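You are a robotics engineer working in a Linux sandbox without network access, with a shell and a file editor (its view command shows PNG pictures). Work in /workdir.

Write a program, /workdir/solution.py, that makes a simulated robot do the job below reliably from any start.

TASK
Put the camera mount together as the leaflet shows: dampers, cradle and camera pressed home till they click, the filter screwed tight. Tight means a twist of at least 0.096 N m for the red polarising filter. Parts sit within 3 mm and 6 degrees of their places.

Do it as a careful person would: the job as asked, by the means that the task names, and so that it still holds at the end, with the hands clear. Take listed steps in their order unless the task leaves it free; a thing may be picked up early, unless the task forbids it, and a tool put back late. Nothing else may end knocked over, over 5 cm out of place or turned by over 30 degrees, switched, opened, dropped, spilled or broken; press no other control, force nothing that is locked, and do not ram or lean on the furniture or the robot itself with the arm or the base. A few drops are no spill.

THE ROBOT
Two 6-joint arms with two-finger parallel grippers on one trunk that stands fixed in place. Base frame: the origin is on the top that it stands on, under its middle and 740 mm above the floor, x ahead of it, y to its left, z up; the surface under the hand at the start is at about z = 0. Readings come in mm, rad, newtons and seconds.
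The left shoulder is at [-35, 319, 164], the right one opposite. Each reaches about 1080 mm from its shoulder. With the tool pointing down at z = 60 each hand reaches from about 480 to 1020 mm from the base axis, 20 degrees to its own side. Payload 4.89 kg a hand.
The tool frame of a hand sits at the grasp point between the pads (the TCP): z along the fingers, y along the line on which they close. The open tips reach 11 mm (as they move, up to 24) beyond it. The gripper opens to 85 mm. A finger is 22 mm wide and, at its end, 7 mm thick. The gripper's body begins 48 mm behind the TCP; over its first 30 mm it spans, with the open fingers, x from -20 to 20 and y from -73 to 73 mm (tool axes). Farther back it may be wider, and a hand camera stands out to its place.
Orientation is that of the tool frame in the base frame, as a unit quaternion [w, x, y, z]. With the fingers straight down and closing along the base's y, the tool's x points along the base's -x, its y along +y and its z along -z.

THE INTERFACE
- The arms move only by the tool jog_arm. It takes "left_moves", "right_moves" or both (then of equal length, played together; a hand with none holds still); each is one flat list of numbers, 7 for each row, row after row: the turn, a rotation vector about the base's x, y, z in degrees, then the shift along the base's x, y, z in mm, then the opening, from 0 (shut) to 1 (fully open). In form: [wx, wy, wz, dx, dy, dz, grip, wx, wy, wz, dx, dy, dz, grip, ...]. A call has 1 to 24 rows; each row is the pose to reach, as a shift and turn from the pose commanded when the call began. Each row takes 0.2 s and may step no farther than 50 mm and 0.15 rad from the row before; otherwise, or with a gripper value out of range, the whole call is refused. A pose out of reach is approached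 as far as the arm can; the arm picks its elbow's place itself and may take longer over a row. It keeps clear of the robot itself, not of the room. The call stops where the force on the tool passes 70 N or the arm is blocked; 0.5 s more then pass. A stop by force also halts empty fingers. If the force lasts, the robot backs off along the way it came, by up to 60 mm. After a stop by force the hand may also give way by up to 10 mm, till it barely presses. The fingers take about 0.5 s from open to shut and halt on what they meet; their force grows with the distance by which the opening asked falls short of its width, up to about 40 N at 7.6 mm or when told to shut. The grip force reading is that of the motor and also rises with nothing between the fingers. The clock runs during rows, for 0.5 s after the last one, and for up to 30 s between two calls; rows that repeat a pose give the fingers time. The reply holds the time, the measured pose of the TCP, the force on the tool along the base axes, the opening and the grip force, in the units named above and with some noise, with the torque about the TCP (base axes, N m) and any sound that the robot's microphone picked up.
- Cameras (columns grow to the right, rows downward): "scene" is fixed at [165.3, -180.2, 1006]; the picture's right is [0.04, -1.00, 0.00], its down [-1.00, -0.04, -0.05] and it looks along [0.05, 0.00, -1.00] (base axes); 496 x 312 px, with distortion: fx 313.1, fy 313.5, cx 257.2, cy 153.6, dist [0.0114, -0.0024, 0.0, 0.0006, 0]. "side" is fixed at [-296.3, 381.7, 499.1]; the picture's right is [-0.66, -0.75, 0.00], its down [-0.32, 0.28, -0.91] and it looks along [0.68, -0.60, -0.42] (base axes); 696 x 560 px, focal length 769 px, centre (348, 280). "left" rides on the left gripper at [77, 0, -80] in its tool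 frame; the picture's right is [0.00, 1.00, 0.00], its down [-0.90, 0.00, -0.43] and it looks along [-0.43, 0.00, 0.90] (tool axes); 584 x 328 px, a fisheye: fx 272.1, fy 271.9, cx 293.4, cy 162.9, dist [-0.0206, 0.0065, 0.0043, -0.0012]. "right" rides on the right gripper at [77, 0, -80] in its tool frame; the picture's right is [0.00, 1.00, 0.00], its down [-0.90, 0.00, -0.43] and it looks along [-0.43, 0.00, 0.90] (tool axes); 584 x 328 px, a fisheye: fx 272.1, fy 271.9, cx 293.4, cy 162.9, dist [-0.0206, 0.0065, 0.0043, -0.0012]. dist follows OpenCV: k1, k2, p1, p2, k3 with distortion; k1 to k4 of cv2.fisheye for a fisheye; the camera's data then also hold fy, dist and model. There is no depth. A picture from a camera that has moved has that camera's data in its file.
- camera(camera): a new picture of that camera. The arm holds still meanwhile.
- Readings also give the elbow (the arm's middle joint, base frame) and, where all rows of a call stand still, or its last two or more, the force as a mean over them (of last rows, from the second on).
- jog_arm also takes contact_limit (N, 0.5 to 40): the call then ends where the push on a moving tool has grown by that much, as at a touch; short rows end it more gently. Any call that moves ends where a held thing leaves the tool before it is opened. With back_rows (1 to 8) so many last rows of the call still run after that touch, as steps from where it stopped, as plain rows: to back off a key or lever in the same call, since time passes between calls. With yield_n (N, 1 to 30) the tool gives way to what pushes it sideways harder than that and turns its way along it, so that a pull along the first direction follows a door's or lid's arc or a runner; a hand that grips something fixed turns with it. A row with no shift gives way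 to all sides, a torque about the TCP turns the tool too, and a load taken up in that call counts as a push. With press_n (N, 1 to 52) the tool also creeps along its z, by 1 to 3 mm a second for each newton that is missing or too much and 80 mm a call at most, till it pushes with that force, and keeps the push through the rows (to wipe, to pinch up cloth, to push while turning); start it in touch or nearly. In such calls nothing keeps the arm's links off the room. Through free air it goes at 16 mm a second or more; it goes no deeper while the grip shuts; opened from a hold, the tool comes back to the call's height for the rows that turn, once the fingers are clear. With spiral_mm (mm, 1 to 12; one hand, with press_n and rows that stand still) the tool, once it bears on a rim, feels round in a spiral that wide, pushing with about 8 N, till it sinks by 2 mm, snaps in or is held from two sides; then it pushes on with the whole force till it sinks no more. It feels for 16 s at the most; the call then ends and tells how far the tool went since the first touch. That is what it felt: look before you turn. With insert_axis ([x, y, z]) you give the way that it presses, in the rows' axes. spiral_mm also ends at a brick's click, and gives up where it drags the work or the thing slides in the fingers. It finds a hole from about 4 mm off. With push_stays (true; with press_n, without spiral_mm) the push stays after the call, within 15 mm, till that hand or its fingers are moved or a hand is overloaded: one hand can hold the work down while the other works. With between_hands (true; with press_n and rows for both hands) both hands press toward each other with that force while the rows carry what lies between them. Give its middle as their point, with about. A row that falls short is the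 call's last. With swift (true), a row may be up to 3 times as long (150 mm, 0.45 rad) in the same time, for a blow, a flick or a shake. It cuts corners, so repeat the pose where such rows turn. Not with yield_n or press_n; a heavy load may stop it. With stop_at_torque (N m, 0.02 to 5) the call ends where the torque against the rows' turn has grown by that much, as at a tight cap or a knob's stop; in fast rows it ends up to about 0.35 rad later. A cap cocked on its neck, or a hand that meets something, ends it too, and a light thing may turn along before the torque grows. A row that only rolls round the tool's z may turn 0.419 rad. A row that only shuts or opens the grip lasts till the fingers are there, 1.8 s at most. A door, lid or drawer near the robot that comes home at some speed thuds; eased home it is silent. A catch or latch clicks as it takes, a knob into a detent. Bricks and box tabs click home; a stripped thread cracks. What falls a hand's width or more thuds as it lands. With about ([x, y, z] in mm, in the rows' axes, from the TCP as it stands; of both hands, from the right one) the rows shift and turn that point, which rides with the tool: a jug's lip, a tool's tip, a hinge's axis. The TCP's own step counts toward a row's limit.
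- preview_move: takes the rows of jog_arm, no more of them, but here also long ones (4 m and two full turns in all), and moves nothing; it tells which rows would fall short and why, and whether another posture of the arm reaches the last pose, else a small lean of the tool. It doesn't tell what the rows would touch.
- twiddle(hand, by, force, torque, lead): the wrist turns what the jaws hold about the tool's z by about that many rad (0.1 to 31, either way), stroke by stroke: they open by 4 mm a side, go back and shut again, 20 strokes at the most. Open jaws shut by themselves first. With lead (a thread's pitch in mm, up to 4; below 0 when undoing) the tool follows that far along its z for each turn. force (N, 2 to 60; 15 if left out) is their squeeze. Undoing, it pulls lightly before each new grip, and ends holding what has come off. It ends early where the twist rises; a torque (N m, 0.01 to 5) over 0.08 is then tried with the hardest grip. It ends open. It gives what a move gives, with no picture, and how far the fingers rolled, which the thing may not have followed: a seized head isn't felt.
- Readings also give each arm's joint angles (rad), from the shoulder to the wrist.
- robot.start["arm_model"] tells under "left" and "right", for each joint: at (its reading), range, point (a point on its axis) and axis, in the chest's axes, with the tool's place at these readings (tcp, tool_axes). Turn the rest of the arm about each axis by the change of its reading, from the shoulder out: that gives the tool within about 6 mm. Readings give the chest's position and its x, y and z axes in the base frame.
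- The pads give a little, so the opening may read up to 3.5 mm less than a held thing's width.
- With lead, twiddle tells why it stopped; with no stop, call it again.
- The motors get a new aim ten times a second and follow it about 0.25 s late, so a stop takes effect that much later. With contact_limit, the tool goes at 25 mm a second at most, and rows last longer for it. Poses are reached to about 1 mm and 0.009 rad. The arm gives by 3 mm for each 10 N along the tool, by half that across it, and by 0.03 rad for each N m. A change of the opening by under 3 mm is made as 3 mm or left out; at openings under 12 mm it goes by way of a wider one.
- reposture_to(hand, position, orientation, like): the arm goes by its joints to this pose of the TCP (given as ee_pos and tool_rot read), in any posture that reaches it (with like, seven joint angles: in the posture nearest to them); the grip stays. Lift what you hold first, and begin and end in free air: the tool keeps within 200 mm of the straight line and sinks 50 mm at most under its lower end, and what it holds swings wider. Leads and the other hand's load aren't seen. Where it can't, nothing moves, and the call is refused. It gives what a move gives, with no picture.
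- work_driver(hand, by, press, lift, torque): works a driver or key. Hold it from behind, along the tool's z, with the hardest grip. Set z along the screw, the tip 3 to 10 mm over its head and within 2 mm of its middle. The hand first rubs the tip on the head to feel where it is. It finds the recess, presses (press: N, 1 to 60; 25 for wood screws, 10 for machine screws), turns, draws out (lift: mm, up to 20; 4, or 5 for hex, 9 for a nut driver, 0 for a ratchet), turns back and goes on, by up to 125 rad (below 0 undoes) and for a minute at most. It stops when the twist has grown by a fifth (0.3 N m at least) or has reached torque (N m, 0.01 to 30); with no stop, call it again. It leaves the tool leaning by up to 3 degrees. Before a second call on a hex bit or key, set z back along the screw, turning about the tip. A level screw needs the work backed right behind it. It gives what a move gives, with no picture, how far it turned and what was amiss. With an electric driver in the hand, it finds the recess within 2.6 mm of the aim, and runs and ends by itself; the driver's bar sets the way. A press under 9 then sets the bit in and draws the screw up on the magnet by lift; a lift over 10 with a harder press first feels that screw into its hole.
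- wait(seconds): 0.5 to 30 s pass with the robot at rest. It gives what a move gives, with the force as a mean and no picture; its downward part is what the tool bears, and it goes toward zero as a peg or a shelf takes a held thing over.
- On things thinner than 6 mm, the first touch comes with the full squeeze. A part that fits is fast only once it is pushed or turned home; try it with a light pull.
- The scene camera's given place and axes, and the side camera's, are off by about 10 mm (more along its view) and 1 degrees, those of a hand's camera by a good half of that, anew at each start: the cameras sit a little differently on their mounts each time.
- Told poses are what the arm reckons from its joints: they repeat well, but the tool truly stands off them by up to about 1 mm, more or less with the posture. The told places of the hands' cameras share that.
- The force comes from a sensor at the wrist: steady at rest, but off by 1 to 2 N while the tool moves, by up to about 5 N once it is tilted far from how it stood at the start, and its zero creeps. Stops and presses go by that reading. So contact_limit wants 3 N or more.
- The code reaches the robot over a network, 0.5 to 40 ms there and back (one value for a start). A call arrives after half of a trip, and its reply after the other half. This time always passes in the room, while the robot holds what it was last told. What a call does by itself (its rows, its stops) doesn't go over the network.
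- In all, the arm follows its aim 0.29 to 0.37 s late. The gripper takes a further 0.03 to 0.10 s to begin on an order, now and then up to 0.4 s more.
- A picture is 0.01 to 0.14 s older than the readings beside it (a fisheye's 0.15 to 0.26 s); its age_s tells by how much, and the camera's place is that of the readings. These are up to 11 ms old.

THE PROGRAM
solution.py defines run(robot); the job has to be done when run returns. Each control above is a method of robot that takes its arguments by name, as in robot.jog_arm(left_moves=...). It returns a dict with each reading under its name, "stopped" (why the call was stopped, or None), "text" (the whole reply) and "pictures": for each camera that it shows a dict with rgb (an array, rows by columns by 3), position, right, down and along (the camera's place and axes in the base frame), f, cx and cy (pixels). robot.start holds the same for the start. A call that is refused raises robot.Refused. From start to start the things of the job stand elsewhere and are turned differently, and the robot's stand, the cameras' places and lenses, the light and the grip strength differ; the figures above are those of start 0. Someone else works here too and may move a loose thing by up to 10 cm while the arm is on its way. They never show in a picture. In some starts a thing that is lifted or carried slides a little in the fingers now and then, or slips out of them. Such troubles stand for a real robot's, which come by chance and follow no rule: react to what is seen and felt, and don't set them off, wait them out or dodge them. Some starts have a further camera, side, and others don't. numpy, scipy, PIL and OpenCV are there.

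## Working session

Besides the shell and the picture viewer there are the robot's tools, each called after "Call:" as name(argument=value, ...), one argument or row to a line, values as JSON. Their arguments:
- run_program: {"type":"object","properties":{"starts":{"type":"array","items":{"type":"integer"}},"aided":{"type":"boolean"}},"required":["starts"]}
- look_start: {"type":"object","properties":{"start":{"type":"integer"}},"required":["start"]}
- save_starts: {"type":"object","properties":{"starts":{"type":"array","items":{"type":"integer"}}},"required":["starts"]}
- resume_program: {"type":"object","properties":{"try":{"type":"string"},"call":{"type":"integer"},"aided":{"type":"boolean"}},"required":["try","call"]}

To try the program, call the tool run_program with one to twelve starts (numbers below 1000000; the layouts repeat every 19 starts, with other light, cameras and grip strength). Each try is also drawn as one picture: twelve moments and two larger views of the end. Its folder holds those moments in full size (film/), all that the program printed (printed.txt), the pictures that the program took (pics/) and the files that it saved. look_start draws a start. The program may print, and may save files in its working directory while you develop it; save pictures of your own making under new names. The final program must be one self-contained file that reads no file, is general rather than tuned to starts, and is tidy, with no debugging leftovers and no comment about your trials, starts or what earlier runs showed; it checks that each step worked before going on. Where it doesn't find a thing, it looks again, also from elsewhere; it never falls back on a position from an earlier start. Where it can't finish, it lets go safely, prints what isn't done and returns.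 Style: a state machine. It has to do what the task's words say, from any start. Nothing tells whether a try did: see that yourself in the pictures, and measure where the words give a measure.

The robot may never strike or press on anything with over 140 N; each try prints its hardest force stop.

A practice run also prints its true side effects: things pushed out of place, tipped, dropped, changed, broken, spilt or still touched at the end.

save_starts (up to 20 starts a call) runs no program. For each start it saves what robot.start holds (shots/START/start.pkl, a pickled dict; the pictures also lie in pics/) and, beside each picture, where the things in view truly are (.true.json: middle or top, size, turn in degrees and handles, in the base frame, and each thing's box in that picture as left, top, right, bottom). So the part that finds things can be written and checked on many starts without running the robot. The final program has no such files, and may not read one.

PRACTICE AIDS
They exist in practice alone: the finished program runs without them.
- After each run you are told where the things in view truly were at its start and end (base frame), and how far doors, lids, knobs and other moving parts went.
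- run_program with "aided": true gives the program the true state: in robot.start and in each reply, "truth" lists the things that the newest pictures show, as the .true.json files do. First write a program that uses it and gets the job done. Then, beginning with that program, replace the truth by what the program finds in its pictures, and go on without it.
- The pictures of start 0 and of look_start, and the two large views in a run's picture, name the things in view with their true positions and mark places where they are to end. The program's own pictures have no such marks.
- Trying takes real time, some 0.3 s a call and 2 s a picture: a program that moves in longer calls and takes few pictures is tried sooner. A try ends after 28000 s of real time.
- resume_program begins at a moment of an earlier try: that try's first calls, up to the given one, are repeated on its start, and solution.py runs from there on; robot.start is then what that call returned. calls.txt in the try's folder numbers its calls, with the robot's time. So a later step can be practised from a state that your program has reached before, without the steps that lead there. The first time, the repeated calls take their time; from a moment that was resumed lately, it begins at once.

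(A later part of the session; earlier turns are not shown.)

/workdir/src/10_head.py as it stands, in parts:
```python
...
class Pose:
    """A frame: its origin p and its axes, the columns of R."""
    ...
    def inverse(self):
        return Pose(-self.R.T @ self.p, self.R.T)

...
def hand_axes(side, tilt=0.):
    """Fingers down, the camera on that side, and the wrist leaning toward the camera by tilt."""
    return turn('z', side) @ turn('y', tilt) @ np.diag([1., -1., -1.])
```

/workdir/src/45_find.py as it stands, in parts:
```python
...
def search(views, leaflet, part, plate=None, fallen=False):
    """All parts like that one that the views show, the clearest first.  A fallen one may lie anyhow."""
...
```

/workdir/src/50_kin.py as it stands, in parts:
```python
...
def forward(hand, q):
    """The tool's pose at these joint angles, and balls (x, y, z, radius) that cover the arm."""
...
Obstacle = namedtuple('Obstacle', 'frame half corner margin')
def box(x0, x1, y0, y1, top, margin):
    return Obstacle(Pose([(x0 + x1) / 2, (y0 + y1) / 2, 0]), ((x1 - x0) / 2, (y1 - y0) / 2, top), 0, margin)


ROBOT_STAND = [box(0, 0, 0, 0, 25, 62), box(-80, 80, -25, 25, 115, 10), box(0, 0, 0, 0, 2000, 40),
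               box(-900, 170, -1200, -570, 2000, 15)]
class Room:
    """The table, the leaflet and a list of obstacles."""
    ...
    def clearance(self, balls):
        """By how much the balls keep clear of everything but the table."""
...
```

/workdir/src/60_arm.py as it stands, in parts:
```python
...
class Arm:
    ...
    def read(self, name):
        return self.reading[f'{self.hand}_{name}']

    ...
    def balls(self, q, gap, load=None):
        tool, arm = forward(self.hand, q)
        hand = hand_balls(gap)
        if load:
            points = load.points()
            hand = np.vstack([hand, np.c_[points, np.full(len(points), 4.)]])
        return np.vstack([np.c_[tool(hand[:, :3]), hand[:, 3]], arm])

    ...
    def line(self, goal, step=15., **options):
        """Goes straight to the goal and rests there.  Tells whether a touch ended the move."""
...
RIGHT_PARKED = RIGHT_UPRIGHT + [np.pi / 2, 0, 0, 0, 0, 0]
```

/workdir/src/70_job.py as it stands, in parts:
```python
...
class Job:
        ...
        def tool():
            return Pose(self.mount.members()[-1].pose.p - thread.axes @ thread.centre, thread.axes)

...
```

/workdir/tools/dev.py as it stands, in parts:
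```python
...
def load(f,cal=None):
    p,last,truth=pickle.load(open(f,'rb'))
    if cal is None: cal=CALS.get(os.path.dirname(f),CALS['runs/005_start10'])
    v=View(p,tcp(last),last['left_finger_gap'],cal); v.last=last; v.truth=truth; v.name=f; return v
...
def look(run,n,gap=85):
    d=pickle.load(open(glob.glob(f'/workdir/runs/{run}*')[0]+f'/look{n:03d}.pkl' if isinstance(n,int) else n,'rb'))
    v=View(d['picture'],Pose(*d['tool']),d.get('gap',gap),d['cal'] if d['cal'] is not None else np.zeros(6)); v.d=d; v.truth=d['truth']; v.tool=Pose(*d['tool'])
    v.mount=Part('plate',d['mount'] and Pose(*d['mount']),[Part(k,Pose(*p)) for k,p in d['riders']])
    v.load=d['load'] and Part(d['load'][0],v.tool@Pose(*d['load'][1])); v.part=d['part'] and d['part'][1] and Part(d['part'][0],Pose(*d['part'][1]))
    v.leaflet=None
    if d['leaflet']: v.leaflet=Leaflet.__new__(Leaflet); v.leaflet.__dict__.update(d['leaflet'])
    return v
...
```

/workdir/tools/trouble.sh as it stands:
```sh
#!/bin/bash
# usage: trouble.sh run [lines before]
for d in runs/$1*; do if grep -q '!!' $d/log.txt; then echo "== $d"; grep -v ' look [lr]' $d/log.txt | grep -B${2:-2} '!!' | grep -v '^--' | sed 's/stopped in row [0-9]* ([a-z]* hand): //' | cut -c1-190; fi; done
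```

Call:
run_program(
  starts=[12,13,14,15,16,17,18,2,0],
  aided=true,
)

```text
start 12: the program ran to its end; ended at 846 s after 517 calls; force stops 0; side effects: none; picture: runs/020_start12/film.png
truly, at the start (base frame, mm): mount plate middle [346.0, -107.0, 8.0], turned 178.0 degrees; blue rubber damper middle [56.0, -264.0, 8.0], turned 24.0 degrees; blue rubber damper middle [57.0, -127.0, 8.0], turned -146.0 degrees; blue rubber damper middle [170.0, -277.0, 8.0], turned -155.0 degrees; blue rubber damper middle [286.0, -176.0, 8.0], turned -117.0 degrees; orange camera cradle middle [162.0, -153.0, 7.0], turned -35.0 degrees; white survey camera middle [249.0, -310.0, 23.0], turned 157.0 degrees; red polarising filter middle [225.0, -385.0, 6.0], turned -128.0 degrees; camera mount leaflet middle [524.0, -179.0, 133.0], turned -90.0 degrees; scrap tray middle [268.0, 150.0, 12.0], turned 0.0 degrees; ring binder middle [-60.0, -730.0, 450.0], turned -180.0 degrees
truly, at the end (base frame, mm): mount plate middle [345.0, -107.0, 8.0], turned 178.0 degrees; blue rubber damper middle [56.0, -264.0, 8.0], turned 24.0 degrees; blue rubber damper middle [57.0, -127.0, 8.0], turned -146.0 degrees; blue rubber damper middle [385.0, -129.0, 22.0], turned -78.0 degrees; blue rubber damper middle [386.0, -87.0, 22.0], turned 21.0 degrees; orange camera cradle middle [162.0, -153.0, 7.0], turned -35.0 degrees; white survey camera middle [249.0, -310.0, 23.0], turned 157.0 degrees; red polarising filter middle [225.0, -385.0, 6.0], turned -128.0 degrees; camera mount leaflet middle [524.0, -179.0, 133.0], turned -90.0 degrees
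Trouble: the damper is not between the fingers
Trouble: too few viewpoints are in reach
Trouble: the damper is not between the fingers
Trouble: too few viewpoints are in reach
Trouble: the damper is not between the fingers
Trouble: too few viewpoints are in reach
Trouble: the damper is not between the fingers
Trouble: too few viewpoints are in reach
Trouble: the damper is not between the fingers
Trouble: too few viewpoints are in reach
Trouble: the damper is not between the fingers
Trouble: too few viewpoints are in reach
Trouble: the damper is not between the fingers
Trouble: too few viewpoints are in reach
Not done: mounting a damper, mounting a damper, mounting a cradle, mounting a camera, mounting a filter

start 13: the program ran to its end; ended at 723 s after 444 calls; force stops 0; side effects: none; picture: runs/020_start13/film.png
truly, at the start (base frame, mm): mount plate middle [422.0, -124.0, 8.0], turned -55.0 degrees; blue rubber damper middle [378.0, -291.0, 8.0], turned -113.0 degrees; blue rubber damper middle [433.0, -231.0, 8.0], turned 147.0 degrees; blue rubber damper middle [380.0, -27.0, 8.0], turned -14.0 degrees; blue rubber damper middle [335.0, -139.0, 8.0], turned -68.0 degrees; orange camera cradle middle [251.0, 0.0, 7.0], turned -110.0 degrees; white survey camera middle [214.0, -345.0, 23.0], turned 67.0 degrees; red polarising filter middle [291.0, -251.0, 6.0], turned 71.0 degrees; camera mount leaflet middle [614.0, -194.0, 133.0], turned -87.0 degrees; scrap tray middle [368.0, 150.0, 12.0], turned 0.0 degrees
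truly, at the end (base frame, mm): mount plate middle [429.0, -126.0, 8.0], turned -57.0 degrees; blue rubber damper middle [433.0, -172.0, 22.0], turned -29.0 degrees; blue rubber damper middle [469.0, -149.0, 22.0], turned -142.0 degrees; blue rubber damper middle [424.0, -80.0, 22.0], turned 42.0 degrees; blue rubber damper middle [389.0, -103.0, 22.0], turned 158.0 degrees; orange camera cradle middle [429.0, -126.0, 34.0], turned -57.0 degrees; white survey camera middle [429.0, -126.0, 53.0], turned 123.0 degrees; red polarising filter middle [429.0, -126.0, 78.0], turned 117.0 degrees; camera mount leaflet middle [614.0, -194.0, 133.0], turned -87.0 degrees; scrap tray middle [368.0, 150.0, 12.0], turned 0.0 degrees
Trouble: the cradle slipped out of the fingers
The camera mount is put together.

start 14: the program ran to its end; ended at 617 s after 384 calls; force stops 0; side effects: none; picture: runs/020_start14/film.png
truly, at the start (base frame, mm): mount plate middle [264.0, -327.0, 8.0], turned 121.0 degrees; blue rubber damper middle [324.0, -228.0, 8.0], turned 54.0 degrees; blue rubber damper middle [196.0, -11.0, 8.0], turned -90.0 degrees; blue rubber damper middle [234.0, -176.0, 8.0], turned -81.0 degrees; blue rubber damper middle [279.0, 12.0, 8.0], turned 112.0 degrees; orange camera cradle middle [310.0, -93.0, 7.0], turned -159.0 degrees; white survey camera middle [125.0, -179.0, 23.0], turned 6.0 degrees; red polarising filter middle [382.0, -203.0, 6.0], turned -109.0 degrees; camera mount leaflet middle [533.0, -237.0, 133.0], turned -87.0 degrees; scrap tray middle [318.0, 100.0, 12.0], turned 0.0 degrees; thruster leaflet middle [582.0, 300.0, 133.0], turned -90.0 degrees; yellow spinner cone middle [288.0, 300.0, 116.0],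 turned -90.0 degrees; knurled propeller nut middle [288.0, 300.0, 96.0], turned -90.0 degrees; blue clamp washer middle [288.0, 300.0, 85.0], turned -90.0 degrees; new propeller middle [288.0, 300.0, 76.0], turned -90.0 degrees
truly, at the end (base frame, mm): mount plate middle [272.0, -314.0, 8.0], turned 150.0 degrees; blue rubber damper middle [226.0, -311.0, 22.0], turned -167.0 degrees; blue rubber damper middle [318.0, -316.0, 22.0], turned -5.0 degrees; blue rubber damper middle [247.0, -275.0, 22.0], turned 137.0 degrees; blue rubber damper middle [297.0, -352.0, 22.0], turned -27.0 degrees; orange camera cradle middle [272.0, -314.0, 34.0], turned 150.0 degrees; white survey camera middle [272.0, -314.0, 53.0], turned -30.0 degrees; red polarising filter middle [272.0, -314.0, 78.0], turned -113.0 degrees; camera mount leaflet middle [533.0, -237.0, 133.0], turned -87.0 degrees; scrap tray middle [318.0, 100.0, 12.0], turned 0.0 degrees
The camera mount is put together.

start 15: the program ran to its end; ended at 747 s after 433 calls; force stops 0; side effects: none; picture: runs/020_start15/film.png
truly, at the start (base frame, mm): mount plate middle [247.0, -423.0, 8.0], turned -167.0 degrees; blue rubber damper middle [363.0, -243.0, 8.0], turned -81.0 degrees; blue rubber damper middle [264.0, -176.0, 8.0], turned 173.0 degrees; blue rubber damper middle [104.0, -284.0, 8.0], turned -54.0 degrees; blue rubber damper middle [217.0, 66.0, 8.0], turned 79.0 degrees; orange camera cradle middle [297.0, 7.0, 7.0], turned 171.0 degrees; white survey camera middle [183.0, -168.0, 23.0], turned -136.0 degrees; red polarising filter middle [200.0, -63.0, 6.0], turned 12.0 degrees; camera mount leaflet middle [532.0, -170.0, 133.0], turned -90.0 degrees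; thruster leaflet middle [532.0, 350.0, 133.0], turned -90.0 degrees
truly, at the end (base frame, mm): mount plate middle [252.0, -311.0, 8.0], turned 167.0 degrees; blue rubber damper middle [207.0, -322.0, 22.0], turned 66.0 degrees; blue rubber damper middle [217.0, -281.0, 22.0], turned 56.0 degrees; blue rubber damper middle [297.0, -300.0, 22.0], turned -38.0 degrees; blue rubber damper middle [287.0, -341.0, 22.0], turned -10.0 degrees; orange camera cradle middle [252.0, -311.0, 34.0], turned 167.0 degrees; white survey camera middle [252.0, -311.0, 53.0], turned 167.0 degrees; red polarising filter middle [252.0, -311.0, 78.0], turned 73.0 degrees; camera mount leaflet middle [532.0, -170.0, 133.0], turned -90.0 degrees; scrap tray middle [268.0, 150.0, 12.0], turned 0.0 degrees
Trouble: the damper slipped out of the fingers
The camera mount is put together.

start 16: the program ran to its end; ended at 769 s after 459 calls; force stops 0; side effects: none; picture: runs/020_start16/film.png
truly, at the start (base frame, mm): mount plate middle [364.0, -188.0, 8.0], turned 78.0 degrees; blue rubber damper middle [208.0, -200.0, 8.0], turned -145.0 degrees; blue rubber damper middle [351.0, -19.0, 8.0], turned -41.0 degrees; blue rubber damper middle [444.0, -11.0, 8.0], turned 137.0 degrees; blue rubber damper middle [111.0, -32.0, 8.0], turned -28.0 degrees; orange camera cradle middle [473.0, -222.0, 7.0], turned 111.0 degrees; white survey camera middle [396.0, -342.0, 23.0], turned -61.0 degrees; red polarising filter middle [200.0, -76.0, 6.0], turned -42.0 degrees; camera mount leaflet middle [632.0, -204.0, 133.0], turned -89.0 degrees; scrap tray middle [368.0, 100.0, 12.0], turned 0.0 degrees; yellow spinner cone middle [338.0, 300.0, 116.0],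 turned -90.0 degrees; knurled propeller nut middle [338.0, 300.0, 96.0], turned -90.0 degrees; blue clamp washer middle [338.0, 300.0, 85.0], turned -90.0 degrees; new propeller middle [338.0, 300.0, 76.0], turned -90.0 degrees; thruster leaflet middle [632.0, 300.0, 133.0], turned -90.0 degrees
truly, at the end (base frame, mm): mount plate middle [364.0, -186.0, 8.0], turned 87.0 degrees; blue rubber damper middle [346.0, -144.0, 22.0], turned 62.0 degrees; blue rubber damper middle [387.0, -147.0, 22.0], turned 62.0 degrees; blue rubber damper middle [383.0, -228.0, 22.0], turned -94.0 degrees; blue rubber damper middle [341.0, -226.0, 22.0], turned -32.0 degrees; orange camera cradle middle [364.0, -186.0, 34.0], turned 87.0 degrees; white survey camera middle [364.0, -186.0, 53.0], turned -93.0 degrees; red polarising filter middle [364.0, -186.0, 78.0], turned 38.0 degrees; scrap tray middle [368.0, 100.0, 12.0], turned 0.0 degrees; camera mount leaflet middle [632.0, -204.0, 133.0], turned -89.0 degrees
Trouble: the damper is not between the fingers
The camera mount is put together.

start 17: the program ran to its end; ended at 886 s after 535 calls; force stops 0; side effects: none; picture: runs/020_start17/film.png
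truly, at the start (base frame, mm): mount plate middle [291.0, -232.0, 8.0], turned -174.0 degrees; blue rubber damper middle [206.0, -139.0, 8.0], turned -130.0 degrees; blue rubber damper middle [239.0, -70.0, 8.0], turned 85.0 degrees; blue rubber damper middle [280.0, -89.0, 8.0], turned 102.0 degrees; blue rubber damper middle [267.0, -153.0, 8.0], turned -85.0 degrees; orange camera cradle middle [430.0, -4.0, 7.0], turned -171.0 degrees; white survey camera middle [291.0, -343.0, 23.0], turned -92.0 degrees; red polarising filter middle [418.0, -157.0, 6.0], turned -176.0 degrees; scrap tray middle [368.0, 100.0, 12.0], turned 0.0 degrees; camera mount leaflet middle [582.0, -282.0, 133.0], turned -99.0 degrees; yellow spinner cone middle [338.0, 300.0, 116.0], turned -90.0 degrees; knurled propeller nut middle [338.0, 300.0, 96.0], turned -90.0 degrees; blue clamp washer middle [338.0, 300.0, 85.0], turned -90.0 degrees; new propeller middle [338.0, 300.0, 76.0], turned -90.0 degrees
truly, at the end (base frame, mm): mount plate middle [296.0, -242.0, 8.0], turned -164.0 degrees; blue rubber damper middle [341.0, -252.0, 22.0], turned -82.0 degrees; blue rubber damper middle [251.0, -233.0, 22.0], turned -161.0 degrees; blue rubber damper middle [262.0, -274.0, 22.0], turned -58.0 degrees; blue rubber damper middle [330.0, -211.0, 22.0], turned 30.0 degrees; orange camera cradle middle [296.0, -242.0, 34.0], turned -164.0 degrees; white survey camera middle [296.0, -242.0, 53.0], turned -164.0 degrees; red polarising filter middle [296.0, -242.0, 78.0], turned -93.0 degrees; scrap tray middle [368.0, 100.0, 12.0], turned 0.0 degrees; camera mount leaflet middle [582.0, -282.0, 133.0], turned -99.0 degrees
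Trouble: the damper slipped out of the fingers
Trouble: the damper slipped out of the fingers
Trouble: the damper slipped out of the fingers
The camera mount is put together.

start 18: the program ran to its end; ended at 215 s after 164 calls; force stops 0; side effects: none; picture: runs/020_start18/film.png
truly, at the start (base frame, mm): mount plate middle [358.0, -479.0, 8.0], turned -178.0 degrees; blue rubber damper middle [197.0, -382.0, 8.0], turned -8.0 degrees; blue rubber damper middle [379.0, -215.0, 8.0], turned 95.0 degrees; blue rubber damper middle [324.0, -219.0, 8.0], turned -84.0 degrees; blue rubber damper middle [339.0, -152.0, 8.0], turned 101.0 degrees; orange camera cradle middle [349.0, -361.0, 7.0], turned -9.0 degrees; white survey camera middle [174.0, -146.0, 23.0], turned 63.0 degrees; red polarising filter middle [452.0, -198.0, 6.0], turned 97.0 degrees; scrap tray middle [368.0, 50.0, 12.0], turned 0.0 degrees; yellow spinner cone middle [338.0, 250.0, 116.0], turned -90.0 degrees; knurled propeller nut middle [338.0, 250.0, 96.0], turned -90.0 degrees; blue clamp washer middle [338.0, 250.0, 85.0], turned -90.0 degrees; new propeller middle [338.0, 250.0, 76.0], turned -90.0 degrees; thruster leaflet middle [632.0, 250.0, 133.0], turned -90.0 degrees; camera mount leaflet middle [630.0, -290.0, 133.0], turned -91.0 degrees
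truly, at the end (base frame, mm): mount plate middle [214.0, -291.0, 8.0], turned 178.0 degrees; blue rubber damper middle [197.0, -382.0, 8.0], turned -8.0 degrees; blue rubber damper middle [379.0, -215.0, 8.0], turned 95.0 degrees; blue rubber damper middle [324.0, -219.0, 8.0], turned -84.0 degrees; blue rubber damper middle [339.0, -152.0, 8.0], turned 101.0 degrees; orange camera cradle middle [349.0, -361.0, 7.0], turned -9.0 degrees; white survey camera middle [174.0, -146.0, 23.0], turned 63.0 degrees; red polarising filter middle [452.0, -198.0, 6.0], turned 97.0 degrees; yellow spinner cone middle [338.0, 250.0, 116.0], turned -90.0 degrees; knurled propeller nut middle [338.0, 250.0, 96.0], turned -90.0 degrees; new propeller middle [338.0, 250.0, 76.0], turned -90.0 degrees; thruster leaflet middle [632.0, 250.0, 133.0], turned -90.0 degrees; scrap tray middle [368.0, 50.0, 12.0], turned 0.0 degrees; cracked propeller middle [358.0, 425.0, 6.0], turned -6.0 degrees; camera mount leaflet middle [630.0, -290.0, 133.0], turned -91.0 degrees
Trouble: the arm fell short of its aim
Trouble: the arm fell short of its aim
Trouble: the arm fell short of its aim
Trouble: the arm fell short of its aim
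Trouble: the arm fell short of its aim
Trouble: the arm fell short of its aim
Trouble: the arm fell short of its aim
Trouble: the arm fell short of its aim
Trouble: the arm fell short of its aim
Trouble: the arm fell short of its aim
Trouble: the arm fell short of its aim
Trouble: the arm fell short of its aim
Trouble: the arm fell short of its aim
Trouble: the arm fell short of its aim
Not done: mounting a damper, mounting a damper, mounting a damper, mounting a damper, mounting a cradle, mounting a camera, mounting a filter

start 2: the program ran to its end; ended at 722 s after 428 calls; force stops 0; side effects: none; picture: runs/020_start2/film.png
truly, at the start (base frame, mm): mount plate middle [374.0, -265.0, 8.0], turned 60.0 degrees; blue rubber damper middle [251.0, -92.0, 8.0], turned 157.0 degrees; blue rubber damper middle [169.0, -105.0, 8.0], turned 146.0 degrees; blue rubber damper middle [168.0, -156.0, 8.0], turned 68.0 degrees; blue rubber damper middle [391.0, -19.0, 8.0], turned 52.0 degrees; orange camera cradle middle [399.0, -114.0, 7.0], turned 163.0 degrees; white survey camera middle [235.0, -185.0, 23.0], turned -98.0 degrees; red polarising filter middle [309.0, -434.0, 6.0], turned 0.0 degrees; camera mount leaflet middle [617.0, -158.0, 133.0], turned -86.0 degrees; scrap tray middle [368.0, 100.0, 12.0], turned 0.0 degrees; yellow spinner cone middle [338.0, 300.0, 116.0], turned -90.0 degrees; knurled propeller nut middle [338.0, 300.0, 96.0], turned -90.0 degrees; blue clamp washer middle [338.0, 300.0, 85.0], turned -90.0 degrees; new propeller middle [338.0, 300.0, 76.0], turned -90.0 degrees
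truly, at the end (base frame, mm): mount plate middle [376.0, -265.0, 8.0], turned 61.0 degrees; blue rubber damper middle [378.0, -219.0, 22.0], turned 67.0 degrees; blue rubber damper middle [338.0, -291.0, 22.0], turned -177.0 degrees; blue rubber damper middle [415.0, -240.0, 22.0], turned -2.0 degrees; blue rubber damper middle [375.0, -311.0, 22.0], turned -67.0 degrees; orange camera cradle middle [376.0, -265.0, 34.0], turned -119.0 degrees; white survey camera middle [376.0, -265.0, 53.0], turned -119.0 degrees; red polarising filter middle [376.0, -265.0, 78.0], turned 60.0 degrees; scrap tray middle [368.0, 100.0, 12.0], turned 0.0 degrees; camera mount leaflet middle [617.0, -158.0, 133.0], turned -86.0 degrees
Trouble: the damper is not between the fingers
The camera mount is put together.

start 0: the program ran to its end; ended at 635 s after 388 calls; force stops 0; side effects: none; picture: runs/020_start0/film.png
truly, at the start (base frame, mm): mount plate middle [251.0, -387.0, 8.0], turned -174.0 degrees; blue rubber damper middle [438.0, 35.0, 8.0], turned 82.0 degrees; blue rubber damper middle [411.0, -29.0, 8.0], turned 68.0 degrees; blue rubber damper middle [434.0, -301.0, 8.0], turned -149.0 degrees; blue rubber damper middle [203.0, 89.0, 8.0], turned 166.0 degrees; orange camera cradle middle [200.0, -185.0, 7.0], turned 169.0 degrees; white survey camera middle [371.0, -215.0, 23.0], turned -87.0 degrees; red polarising filter middle [384.0, -111.0, 6.0], turned -37.0 degrees; camera mount leaflet middle [632.0, -170.0, 133.0], turned -90.0 degrees; scrap tray middle [368.0, 150.0, 12.0], turned 0.0 degrees
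truly, at the end (base frame, mm): mount plate middle [251.0, -309.0, 8.0], turned 149.0 degrees; blue rubber damper middle [205.0, -305.0, 22.0], turned -145.0 degrees; blue rubber damper middle [275.0, -348.0, 22.0], turned -13.0 degrees; blue rubber damper middle [297.0, -312.0, 22.0], turned -107.0 degrees; blue rubber damper middle [227.0, -270.0, 22.0], turned 96.0 degrees; orange camera cradle middle [251.0, -309.0, 34.0], turned 148.0 degrees; white survey camera middle [251.0, -309.0, 53.0], turned -32.0 degrees; red polarising filter middle [251.0, -309.0, 78.0], turned -51.0 degrees; camera mount leaflet middle [632.0, -170.0, 133.0], turned -90.0 degrees; scrap tray middle [368.0, 150.0, 12.0], turned 0.0 degrees
The camera mount is put together.
```

```bash
cd /workdir; grep -v ' look [lr]' runs/020_start12/log.txt | grep -n -m3 -B8 '!!' | cut -c1-200; echo; tail -n +1 runs/020_start18/log.txt | cut -c1-200 | head -60;  tools/trouble.sh 020_start16 4; tools/trouble.sh 020_start2 4
```

```text
55-inspect damper t205.5 cpu11
56-      fit spot/light [344.4, -107.0, 0.0] d [0.2, -0.4, 0.0] w [0.0, 0.0, 0.6] score 0.75 shown 1.00
57-      fit inspect/blue [384.5, -128.9, 9.0] d [-0.3, 0.1, 0.0] w [0.0, 0.0, -3.6] score 0.93 shown 1.00
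58-choose damper t209.8 cpu11
59-take damper t209.8 cpu11
60-      fit spot/blue [67.5, -258.4, 8.4] d [0.9, 0.8, 0.0] w [-0.0, -0.0, 0.5] score 0.93 shown 1.00
61-   #133 t223.1 l {'contact_limit': 5} [55.5, -263.6, 34.7] -157 aim [55.5, -263.5, 25.5] F [0.0, 0.0, -0.2] Mz 0.0 gap 35.5 0.1 ["left hand out of reach, approached as far as the arm can: row 6 (ro
62-      fit take/blue [67.3, -258.2, 8.4] d [-0.2, 0.2, 0.0] w [0.0, -0.0, 0.9] score 0.69 shown 1.00
63:  !! Trouble('the damper is not between the fingers')
64-recover damper t223.1 cpu11
65-survey damper t227.4 cpu11
66:  !! Trouble('too few viewpoints are in reach')
--
69-   stock pla(343,-107,6/0) dam(57,-263,8/89) dam(54,-128,8/89) cra(160,-153,5/0) cam(248,-310,18/0) fil(224,-385,4/0) 
70-seek damper t280.4 cpu17
71-      fit spot/light [344.4, -107.0, 0.0] d [0.6, 0.4, 0.0] w [0.0, 0.0, -0.2] score 0.78 shown 1.00
72-choose plate t291.0 cpu17
73-take damper t291.0 cpu17
74-   examined dam(58,-262,8/89)
75-   #194 t323.4 l {'contact_limit': 5} [55.8, -263.3, 32.0] -156 aim [55.8, -263.7, 25.5] F [-0.4, -0.2, -0.8] Mz 0.02 gap 36.5 0.1 ["left hand out of reach, approached as far as the arm can: row 7 
76-      fit take/blue [67.7, -258.2, 8.4] d [-0.0, 0.1, 0.0] w [-0.0, 0.0, -1.3] score 0.62 shown 1.00
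77:  !! Trouble('the damper is not between the fingers')

prepare  t0.0 cpu0
survey  t4.2 cpu1
   #8 look l [295.0, -170.0, 329.0] 180 -20
   #11 look l [333.0, -92.0, 322.0] 110 0
   #14 look l [290.0, -182.0, 317.0] 20 -20
   #18 look l [334.0, -217.0, 315.0] -110 -5
   #21 look l [296.0, -170.0, 205.0] 180 28
   #24 look l [375.0, -157.0, 175.0] 140 0
   #27 look l [300.0, -330.0, 220.0] 110 -5
   stock pla(359,-477,6/0) dam(379,-212,8/89) dam(325,-221,8/89) dam(200,-381,8/89) dam(338,-148,8/89) cra(349,-360,5/0) cam(174,-145,18/0) fil(452,-197,4/0) 
seek  t46.2 cpu8
   #31 look l [352.0, -461.0, 82.0] 110 15
      fit spot/light [359.2, -478.1, 0.0] d [0.1, -0.2, 0.0] w [0.0, 0.0, 0.2] score 0.84 shown 1.00
choose plate t57.8 cpu8
take plate t57.8 cpu8
   #36 look l [353.0, -460.0, 82.0] 110 15
      fit spot/light [359.2, -477.8, 0.0] d [-0.0, 0.3, 0.0] w [0.0, 0.0, 0.1] score 0.77 shown 1.00
   #45 look r [355.0, -251.0, 327.0] -180 -20
   #48 look r [394.0, -172.0, 322.0] 110 0
   #51 look r [350.0, -262.0, 316.0] 20 -20
   #55 look r [394.0, -297.0, 315.0] -110 -5
   #58 look r [356.0, -250.0, 205.0] -180 28
   #61 look r [435.0, -238.0, 175.0] 140 0
   #65 look r [381.0, -477.0, 81.0] -178 -15
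      fit spot/light [358.3, -477.9, 0.0] d [-0.9, -0.0, 0.0] w [0.0, 0.0, -0.1] score 0.66 shown 1.00
   #69 t119.9 r {'contact_limit': 5} [361.1, -478.2, 20.2] -178 aim [361.2, -477.8, 19.9] F [-0.1, -0.4, -0.1] Mz -0.03 gap 85.1 0.1 
   #70 look r [361.0, -478.0, 20.0] -178 -10
      fit take/light [358.0, -478.2, 0.0] d [-0.3, -0.3, 0.0] w [0.0, 0.0, 0.3] score 0.72 shown 1.00
   #71 t121.6 r {} [361.1, -478.1, 20.2] -178 aim [361.1, -478.2, 20.2] F [0.1, -0.8, -0.3] Mz -0.04 gap 65.9 29.9 
   grasp right move -10 -10 85
set_down plate t123.1 cpu10
   #73 t126.3 r {} [235.0, -303.8, 42.1] -178 aim [213.1, -289.9, 38.8] F [-0.4, -0.1, -1.5] Mz -0.02 gap 65.9 29.9 ["right hand out of reach, approached as far as the arm can: row 11 (row 11: the arm
   #74 t127.2 r {} [235.1, -303.9, 42.2] -178 aim [213.1, -289.9, 38.8] F [-0.4, -0.3, -1.3] Mz -0.02 gap 65.9 29.1 ["right hand out of reach, approached as far as the arm can: row 1 (row 1: the arm w
   #75 t128.0 r {} [235.1, -303.8, 42.2] -178 aim [213.1, -289.9, 38.8] F [-0.5, -0.1, -1.3] Mz -0.02 gap 65.9 30.0 ["right hand out of reach, approached as far as the arm can: row 1 (row 1: the arm w
   #76 t128.9 r {} [235.1, -303.9, 42.2] -178 aim [213.1, -289.9, 38.8] F [-0.2, -0.2, -1.3] Mz -0.02 gap 65.9 29.5 ["right hand out of reach, approached as far as the arm can: row 1 (row 1: the arm w
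   #77 t129.8 r {} [235.1, -303.8, 42.2] -178 aim [213.1, -289.9, 38.8] F [-0.4, 0.0, -1.1] Mz -0.02 gap 65.9 30.1 ["right hand out of reach, approached as far as the arm can: row 1 (row 1: the arm wo
  !! Trouble('the arm fell short of its aim')
recover plate t129.8 cpu10
set_down plate t131.7 cpu10
   #79 t132.8 r {} [216.7, -291.2, 91.1] -178 aim [213.1, -289.9, 38.8] F [-0.3, -0.2, -1.9] Mz -0.04 gap 65.9 29.4 ["right hand out of reach, approached as far as the arm can: row 2 (row 2: the arm w
   #80 t133.7 r {} [216.8, -291.2, 91.1] -178 aim [213.1, -289.9, 38.8] F [-0.1, -0.1, -1.7] Mz -0.03 gap 65.9 29.3 ["right hand out of reach, approached as far as the arm can: row 1 (row 1: the arm w
   #81 t134.6 r {} [216.8, -291.2, 91.1] -178 aim [213.1, -289.9, 38.8] F [-0.2, 0.0, -1.8] Mz -0.03 gap 65.9 29.4 ["right hand out of reach, approached as far as the arm can: row 1 (row 1: the arm wo
   #82 t135.5 r {} [216.8, -291.2, 91.1] -178 aim [213.1, -289.9, 38.8] F [-0.1, -0.2, -1.9] Mz -0.02 gap 65.9 30.0 ["right hand out of reach, approached as far as the arm can: row 1 (row 1: the arm w
   #83 t136.4 r {} [216.8, -291.2, 91.1] -178 aim [213.1, -289.9, 38.8] F [-0.4, -0.1, -1.9] Mz -0.03 gap 65.9 29.7 ["right hand out of reach, approached as far as the arm can: row 1 (row 1: the arm w
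  !! Trouble('the arm fell short of its aim')
  !! Trouble('the arm fell short of its aim')
recover plate t136.4 cpu10
set_down plate t137.7 cpu10
   #85 t138.6 r {} [216.6, -291.0, 92.5] -178 aim [213.1, -289.9, 38.8] F [-0.2, -0.1, -1.2] Mz -0.03 gap 65.9 29.8 ["right hand out of reach, approached as far as the arm can: row 1 (row 1: the arm w
   #86 t139.5 r {} [216.6, -291.0, 92.5] -178 aim [213.1, -289.9, 38.8] F [-0.2, -0.1, -0.9] Mz -0.03 gap 65.9 29.9 ["right hand out of reach, approached as far as the arm can: row 1 (row 1: the arm w
   #87 t140.3 r {} [216.6, -291.0, 92.5] -178 aim [213.1, -289.9, 38.8] F [-0.3, -0.2, -1.0] Mz -0.03 gap 65.9 30.1 ["right hand out of reach, approached as far as the arm can: row 1 (row 1: the arm w
   #88 t141.2 r {} [216.6, -291.0, 92.5] -178 aim [213.1, -289.9, 38.8] F [-0.1, -0.1, -1.1] Mz -0.02 gap 65.9 29.9 ["right hand out of reach, approached as far as the arm can: row 1 (row 1: the arm w
   #89 t142.1 r {} [216.6, -291.0, 92.5] -178 aim [213.1, -289.9, 38.8] F [-0.3, -0.1, -1.1] Mz -0.03 gap 65.9 29.9 ["right hand out of reach, approached as far as the arm can: row 1 (row 1: the arm w
  !! Trouble('the arm fell short of its aim')
  !! Trouble('the arm fell short of its aim')
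recover plate t142.1 cpu10
set_down plate t143.4 cpu10
   #91 t144.3 r {} [215.9, -290.3, 94.1] -178 aim [213.1, -289.9, 38.8] F [-1.1, -0.2, -1.0] Mz -0.02 gap 65.9 29.9 ["right hand out of reach, approached as far as the arm can: row 1 (row 1: the arm w
   #92 t145.2 r {} [216.0, -290.3, 93.1] -178 aim [213.1, -289.9, 38.8] F [-0.7, -0.5, -0.9] Mz -0.03 gap 65.9 29.6 ["right hand out of reach, approached as far as the arm can: row 1 (row 1: the arm w
   #93 t146.1 r {} [216.0, -290.3, 93.2] -178 aim [213.1, -289.9, 38.8] F [-0.6, -0.4, -0.9] Mz -0.02 gap 65.9 29.9 ["right hand out of reach, approached as far as the arm can: row 1 (row 1: the arm w
== runs/020_start16
take damper t240.6 cpu11
      fit spot/blue [397.6, -38.4, 8.4] d [0.1, -0.9, 0.0] w [0.0, 0.0, 1.1] score 0.85 shown 1.00
   #154 t256.9 l {'contact_limit': 5} [413.5, -42.5, 26.7] -14 aim [413.7, -42.4, 26.3] F [0.8, 0.6, 0.6] Mz 0.02 gap 36.4 0.0 
      fit take/blue [397.6, -38.4, 8.4] d [0.0, 0.0, 0.0] w [0.0, 0.0, 0.0] score 0.00 shown 0.00
  !! Trouble('the damper is not between the fingers')
== runs/020_start2
take damper t319.9 cpu12
      fit spot/blue [167.2, -114.5, 0.0] d [-0.4, -0.9, 0.0] w [0.0, 0.0, -11.5] score 0.92 shown 1.00
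   #200 t332.1 l {'contact_limit': 5} [167.6, -114.5, 28.6] 67 aim [167.2, -114.5, 28.0] F [-0.5, -0.4, 0.0] Mz 0.0 gap 36.3 0.0 
      fit take/blue [167.2, -114.5, 0.0] d [0.0, 0.0, 0.0] w [0.0, 0.0, 0.0] score 0.00 shown 0.00
  !! Trouble('the damper is not between the fingers')
```

```bash
cd /workdir && grep -h "out of reach" runs/020_start12/calls.txt | head -2 | cut -c1-600; head -c 600 runs/020_start12/calls.txt; ls runs/020_start12 | grep -v look; cat > /tmp/a.py <<'E'
exec(open('tools/dev.py').read())
for hand,p,side,tilt in (('left',(55.5,-263.6,34.7),-157,20),('left',(55.8,-263.3,32),-156,20),('right',(235.1,-303.9,42.2),-178,-10),('right',(216.8,-291.2,91.1),-178,-10)):
    for t in ((10,15,20) if hand=='left' else (tilt,)):
        q=inverse(hand,Pose(p,hand_axes(side,t)),True); print(hand,t,q if q is None else q.round(2))
v=look('020_start12',134); print(v.tool.p,v.tool.R.round(2), inverse('left',v.tool))
E
python /tmp/a.py; grep -c "out of reach" runs/0{17,18,20}*/log.txt | grep -v ':0'
```

```text
1 1.5 s jog_arm
2 4.2 s jog_arm
3 9.1 s jog_arm
4 12.4 s jog_arm
5 13.9 s jog_arm
6 16.9 s jog_arm
7 18.2 s jog_arm
8 18.3 s camera
9 21.3 s jog_arm
10 22.6 s jog_arm
11 22.6 s camera
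12 26.0 s jog_arm
13 27.3 s jog_arm
14 27.4 s camera
15 32.1 s jog_arm
16 34.9 s jog_arm
17 36.2 s jog_arm
18 36.2 s camera
19 39.6 s jog_arm
20 40.9 s jog_arm
21 41.0 s camera
22 43.1 s jog_arm
23 44.4 s jog_arm
24 44.5 s camera
25 46.5 s jog_arm
26 47.8 s jog_arm
27 47.8 s camera
28 56.3 s jog_arm
29 58.9 s jog_arm
30 60.2 s jog_arm
31 60.3 s camera
32 61.9 s jog_arm
33 64.0 s jog_arm
34 65.3 s jog_arm
35 65.4 calls.txt
film
film.png
log.txt
pics
printed.txt
solution.py
left 10 [1.44 0.67 1.5  2.12 1.74 1.85]
left 15 [1.47 0.69 1.46 2.07 1.82 1.88]
left 20 [1.5  0.71 1.43 2.02 1.9  1.92]
left 10 [1.44 0.67 1.5  2.12 1.74 1.86]
left 15 [1.47 0.7  1.46 2.07 1.82 1.9 ]
left 20 [1.49 0.72 1.42 2.02 1.9  1.93]
right -10 [-0.08 -0.49  2.72  2.06  1.59 -0.11]
right -10 [-0.02 -0.67  2.63  1.79  1.58 -0.05]
[  55.5 -263.6   34.7] [[-0.9  -0.4   0.16]
 [-0.39  0.92  0.07]
 [-0.17 -0.   -0.98]] [1.43982023 0.66931067 1.49599833 2.11850808 1.73793314 1.85191263]
runs/020_start12/log.txt:8
runs/020_start18/log.txt:76
```

```bash
cd /workdir && grep -h "out of reach" runs/020_start12/log.txt | head -2 | cut -c100-700;  grep -h "out of reach" runs/020_start18/log.txt | head -2 | cut -c100-700; grep -n "#13[3-9]\|#14[0-4]" runs/020_start12/log.txt | cut -c1-200; cat > /workdir/solution.py <<'E'
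import numpy as np
def run(robot):
    r=robot.start
    print(r['left_ee_pos'], r['left_joint angles'], r['right_joint angles'])
    print(robot.preview_move(left_moves=[0,0,0,0,0,-10,.4])['text'][:900])
E
```

```text
-0.3, -2.1] Mz 0.03 gap 12.7 30.6 ["left hand out of reach, approached as far as the arm can: row 8 (row 8: the arm would meet the robot's body; short by 3.0 mm and 0.0 rad)"]
0, -0.2] Mz 0.0 gap 35.5 0.1 ["left hand out of reach, approached as far as the arm can: row 6 (row 6: the arm would meet the robot's body; short by 5.0 mm and 0.0 rad)"]
02 gap 65.9 29.9 ["right hand out of reach, approached as far as the arm can: row 11 (row 11: the arm would meet the robot's body; short by 5.0 mm and 0.0 rad)"]
02 gap 65.9 29.1 ["right hand out of reach, approached as far as the arm can: row 1 (row 1: the arm would meet the robot's body; short by 13.0 mm and 0.0 rad)"]
84:   #133 t223.1 l {'contact_limit': 5} [55.5, -263.6, 34.7] -157 aim [55.5, -263.5, 25.5] F [0.0, 0.0, -0.2] Mz 0.0 gap 35.5 0.1 ["left hand out of reach, approached as far as the arm can: row 6 (ro
85:   #134 look l [56.0, -264.0, 35.0] -157 10
90:   #140 look l [296.0, -170.0, 204.0] -180 28
91:   #143 look l [375.0, -157.0, 175.0] 140 0
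```

Call:
resume_program(
  try="runs/020_start12",
  call=133,
)

```text
start 12: the program ran to its end; ended at 223 s after 1 calls; force stops 0; side effects: none; picture: runs/021_start12/film.png
truly, at the start (base frame, mm): mount plate middle [346.0, -107.0, 8.0], turned 178.0 degrees; blue rubber damper middle [56.0, -264.0, 8.0], turned 24.0 degrees; blue rubber damper middle [57.0, -127.0, 8.0], turned -146.0 degrees; blue rubber damper middle [170.0, -277.0, 8.0], turned -155.0 degrees; blue rubber damper middle [286.0, -176.0, 8.0], turned -117.0 degrees; orange camera cradle middle [162.0, -153.0, 7.0], turned -35.0 degrees; white survey camera middle [249.0, -310.0, 23.0], turned 157.0 degrees; red polarising filter middle [225.0, -385.0, 6.0], turned -128.0 degrees; camera mount leaflet middle [524.0, -179.0, 133.0], turned -90.0 degrees; scrap tray middle [268.0, 150.0, 12.0], turned 0.0 degrees; ring binder middle [-60.0, -730.0, 450.0], turned -180.0 degrees
truly, at the end (base frame, mm): mount plate middle [345.0, -107.0, 8.0], turned 178.0 degrees; blue rubber damper middle [56.0, -264.0, 8.0], turned 24.0 degrees; blue rubber damper middle [57.0, -127.0, 8.0], turned -146.0 degrees; blue rubber damper middle [385.0, -129.0, 22.0], turned -78.0 degrees; blue rubber damper middle [386.0, -87.0, 22.0], turned 21.0 degrees; orange camera cradle middle [162.0, -153.0, 7.0], turned -35.0 degrees; white survey camera middle [249.0, -310.0, 23.0], turned 157.0 degrees; red polarising filter middle [225.0, -385.0, 6.0], turned -128.0 degrees
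[55.4, -263.6, 34.8] [1.44, 0.668, 0.0, 1.497, 2.121, 1.738, 1.852] [1.569, 0.003, 0.0, 0.447, -0.003, 1.567, -0.005]
left hand would fall short: row 1 (row 1: the arm would meet the robot's body; short by 10.0 mm and 0.0 rad; no clear posture reaches the last pose from here; it does with the tool turned by [-0.244, -0.105, -0.052] rad about the base axes)
```

```bash
cd /workdir && cat src/10_head.py src/20_parts.py src/50_kin.py src/60_arm.py > solution.py && cat >> solution.py <<'E'
import pickle
def run(robot):
    arm=Arm(robot,'left'); arm.line(Pose([250,-200,200],hand_axes(180)),30)
    rng=np.random.default_rng(0); out=[]
    now=arm.pose
    while len(out)<260:
        p=[rng.uniform(0,200),rng.uniform(-420,0),rng.uniform(20,250)]; goal=Pose(p,hand_axes(rng.uniform(0,360),rng.choice([0,0,10,20,-15,-30])))
        q=inverse('left',goal)
        if q is None: continue
        qs=np.linspace(arm.joints,q,21)[1:]; rows=[]
        for x in qs:
            pose=forward('left',x)[0]; rows+=[*Rotation.from_matrix(pose.R @ now.R.T).as_rotvec(degrees=True), *(pose.p - now.p), .4]
        try: t=robot.preview_move(left_moves=[float(x) for x in rows])['text']
        except robot.Refused as e: t='REFUSED '+str(e)
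        out.append((qs,t))
    pickle.dump(out,open('prev.pkl','wb')); print(Counter(t[:22] for _,t in out))
E
```

```text
(no output)
```

Call:
resume_program(
  try="runs/020_start12",
  call=133,
)

```text
start 12: the program ran to its end; ended at 237 s after 261 calls; force stops 0; side effects: none; picture: runs/022_start12/film.png
truly, at the start (base frame, mm): mount plate middle [346.0, -107.0, 8.0], turned 178.0 degrees; blue rubber damper middle [56.0, -264.0, 8.0], turned 24.0 degrees; blue rubber damper middle [57.0, -127.0, 8.0], turned -146.0 degrees; blue rubber damper middle [170.0, -277.0, 8.0], turned -155.0 degrees; blue rubber damper middle [286.0, -176.0, 8.0], turned -117.0 degrees; orange camera cradle middle [162.0, -153.0, 7.0], turned -35.0 degrees; white survey camera middle [249.0, -310.0, 23.0], turned 157.0 degrees; red polarising filter middle [225.0, -385.0, 6.0], turned -128.0 degrees; camera mount leaflet middle [524.0, -179.0, 133.0], turned -90.0 degrees; scrap tray middle [268.0, 150.0, 12.0], turned 0.0 degrees; ring binder middle [-60.0, -730.0, 450.0], turned -180.0 degrees
truly, at the end (base frame, mm): mount plate middle [345.0, -107.0, 8.0], turned 178.0 degrees; blue rubber damper middle [56.0, -264.0, 8.0], turned 24.0 degrees; blue rubber damper middle [57.0, -127.0, 8.0], turned -146.0 degrees; blue rubber damper middle [385.0, -129.0, 22.0], turned -78.0 degrees; blue rubber damper middle [386.0, -87.0, 22.0], turned 21.0 degrees; orange camera cradle middle [162.0, -153.0, 7.0], turned -35.0 degrees; white survey camera middle [249.0, -310.0, 23.0], turned 157.0 degrees; red polarising filter middle [225.0, -385.0, 6.0], turned -128.0 degrees; camera mount leaflet middle [524.0, -179.0, 133.0], turned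 -90.0 degrees; scrap tray middle [268.0, 150.0, 12.0], turned 0.0 degrees
Counter({'every row is in reach': 152, 'left hand would fall s': 108})
```

```bash
cd /workdir && cat > /tmp/a.py <<'E'
exec(open('tools/dev.py').read())
import re
D=pickle.load(open('runs/022_start12/prev.pkl','rb'))
print(Counter(re.sub(r'[\d.\-]+','',t)[:110] for _,t in D).most_common(6))
good=[];bad=[]
for qs,t in D:
    m=re.search(r'row (\d+): (.*?); short by (\S+) mm',t)
    if not m: good+=list(qs[8:]); continue
    k=int(m[1])-1; good+=list(qs[max(0,k-6):k])
    if 'body' in m[2]: bad.append(qs[k])
pickle.dump((good,bad),open('v/body.pkl','wb'))
class R: start={}
L=Arm(R,'left'); Rr=Arm(R,'right')
other=Rr.balls(RIGHT_PARKED,85)
rooms={'stand':Room(None,ROBOT_STAND[:3]),'base':Room(None,[box(60,60,-420,-420,174,90)]),'arm':Room(None,[Obstacle(Pose(b[:3]),(0,0,0),0,b[3]+20) for b in other])}
def feats(q):
    b=L.balls(q,34); return [min(r.clearance(b[s]) for s in [sl]) for r in rooms.values() for sl in (slice(0,22),slice(22,28),slice(28,36),slice(36,None))]
G=np.array([feats(q) for q in good]); B=np.array([feats(q) for q in bad])
print('good min',G.min(0).round()); 
ok=B.min(1)>0; print(len(B),ok.sum())
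for q,f in list(zip(np.array(bad)[ok],B[ok]))[:40]: t=forward('left',q)[0]; print(t.p.round(),round(t.yaw),round(np.degrees(np.arctan2(-t.R[2,0],-t.R[2,2]))),f.round().astype(int))
E
python /tmp/a.py
```

```text
[('every row is in reach', 152), ('left hand would fall short: row , , ,  (row : joint  at its end ( is at the shoulder); short by  mm and  rad; ', 10), ("left hand would fall short: row  (row : the arm would meet the robot's body; short by  mm and  rad; no clear p", 9), ('left hand would fall short: row , , , ,  (row : the arm would meet the other arm; short by  mm and  rad; no cl', 8), ("left hand would fall short: row , , ,  (row : the arm would meet the robot's body; short by  mm and  rad; no c", 8), ('left hand would fall short: row , , , ,  (row : joint  at its end ( is at the shoulder); short by  mm and  rad', 8)]
good min [-75. -50.   2. -86. -31. 373. 135.   8.  -7. 323. 141.  13.]
28 1
[ 181. -356.   79.] -5 -9 [259   7  92 142   2 459 185  56 113 330 269 115]
```

```bash
cd /workdir && cat >> /tmp/a.py <<'E'
print('A',np.round(feats(np.array([1.44,.668,1.497,2.121,1.738,1.852]))))
for q,f in list(zip(np.array(bad),B))[:40]: t=forward('left',q)[0]; print(t.p.round(),round(t.yaw),round(np.degrees(np.arctan2(-t.R[2,0],-t.R[2,2]))),q[:3].round(2),f.round().astype(int)[[0,1,2,3,6,7,11]])
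E
python /tmp/a.py | tail -29; grep -h -B3 "row 8: the arm" runs/020_start12/log.txt | cut -c1-150
```

```text
A [157.  45.  24.  68.   3. 504. 148.  31.  33. 336. 202.  32.]
[ 127. -307.   29.] 6 0 [1.29 0.74 1.39] [213   8  83 120 174  21 100]
[  27. -117.  141.] 112 10 [1.4  0.14 2.03] [-33 241  43 -86 364 256 216]
[  82. -179.  105.] 145 18 [1.4  0.34 1.93] [ 44 159  43 -74 295 185 163]
[  82. -203.  128.] 8 -23 [1.47 0.39 1.82] [ 75 151  14 -37 259 172 123]
[  48. -136.  164.] 47 -22 [1.52 0.31 1.72] [ 49 191  -9 -24 284 201 119]
[  44. -133.  149.] 16 -10 [1.44 0.21 1.91] [ 25 219  27 -67 331 231 176]
[ 33. -88.  49.] 130 0 [1.36 0.28 2.09] [-32 178  58 -73 340 205 213]
[ 178. -325.   49.] 104 -15 [1.24 0.91 0.97] [231 -30 102 224 174  36 136]
[  55. -148.   66.] 150 8 [1.39 0.35 1.97] [ 40 153  47 -80 298 174 171]
[ 66. -24.  66.] -176 10 [1.35 0.13 2.24] [-55 238  76 -70 401 268 267]
[ 198. -366.   43.] 123 0 [1.23 0.87 1.1 ] [251 -21 107 205 181  47 147]
[ 39. -12. 174.] -169 0 [ 1.3  -0.1   2.12] [-49 289  96 -51 458 329 285]
[  61. -112.   44.] 142 8 [1.35 0.32 2.1 ] [ -9 162  59 -72 336 204 213]
[ 76. -60.  45.] 85 -25 [1.37 0.41 1.86] [  5 127  53 -40 270 129 148]
[114. -67.  49.] 58 -22 [1.38 0.35 2.02] [ -1 154  50 -80 309 174 184]
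[111. -98. 145.] 16 -23 [1.4  0.16 2.06] [-16 232  43 -83 360 251 217]
[ 31.  -3. 231.] 104 0 [ 1.32 -0.17  2.03] [-59 291  96 -52 488 368 252]
[  48. -160.  186.] 141 17 [1.44 0.18 1.89] [ 21 230  26 -66 339 254 176]
[ 77. -51. 174.] 1 -23 [ 1.42 -0.03  2.21] [-75 305  66 -73 430 334 286]
[ 181. -356.   79.] -5 -9 [1.27 0.74 1.32] [259   7  92 142 185  56 115]
[ 46. -47. 183.] -111 0 [ 1.31 -0.02  2.02] [-28 290  82 -48 431 304 254]
[  62. -117.  134.] 151 15 [1.4  0.17 2.03] [ -8 229  40 -81 353 247 210]
[ 28. -84.  76.] 22 0 [1.36 0.22 2.08] [-14 204  55 -75 350 220 213]
[  2. -91. 108.] 38 20 [1.26 0.12 2.19] [-16 234 100 -32 407 267 268]
[ 65. -37.  55.] 94 -15 [1.29 0.27 2.03] [-13 177  84 -49 345 193 216]
[ 201. -381.   37.] 83 0 [1.23 0.92 1.03] [273 -28 107 220 172  43 145]
[ 37. -96.  61.] 125 0 [1.35 0.27 2.06] [-32 181  59 -73 337 203 206]
[ 75. -50.  59.] 70 0 [1.25 0.18 2.19] [-17 206 102 -32 395 245 263]
   #88 t151.4 l {} [173.2, -275.0, 26.7] 25 aim [173.1, -275.2, 26.3] F [0.0, 1.2, 3.2] Mz 0.03 gap 13.2 31.3 
   grasp left stand 20 -45 36
set_down damper t152.7 cpu10
   #92 t160.2 l {'contact_limit': 3.5} [156.4, -268.3, 36.5] -5 aim [156.4, -268.8, 20.7] F [-1.4, -0.3, -2.1] Mz 0.03 gap 12.7 30.6 ["left hand out o
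```

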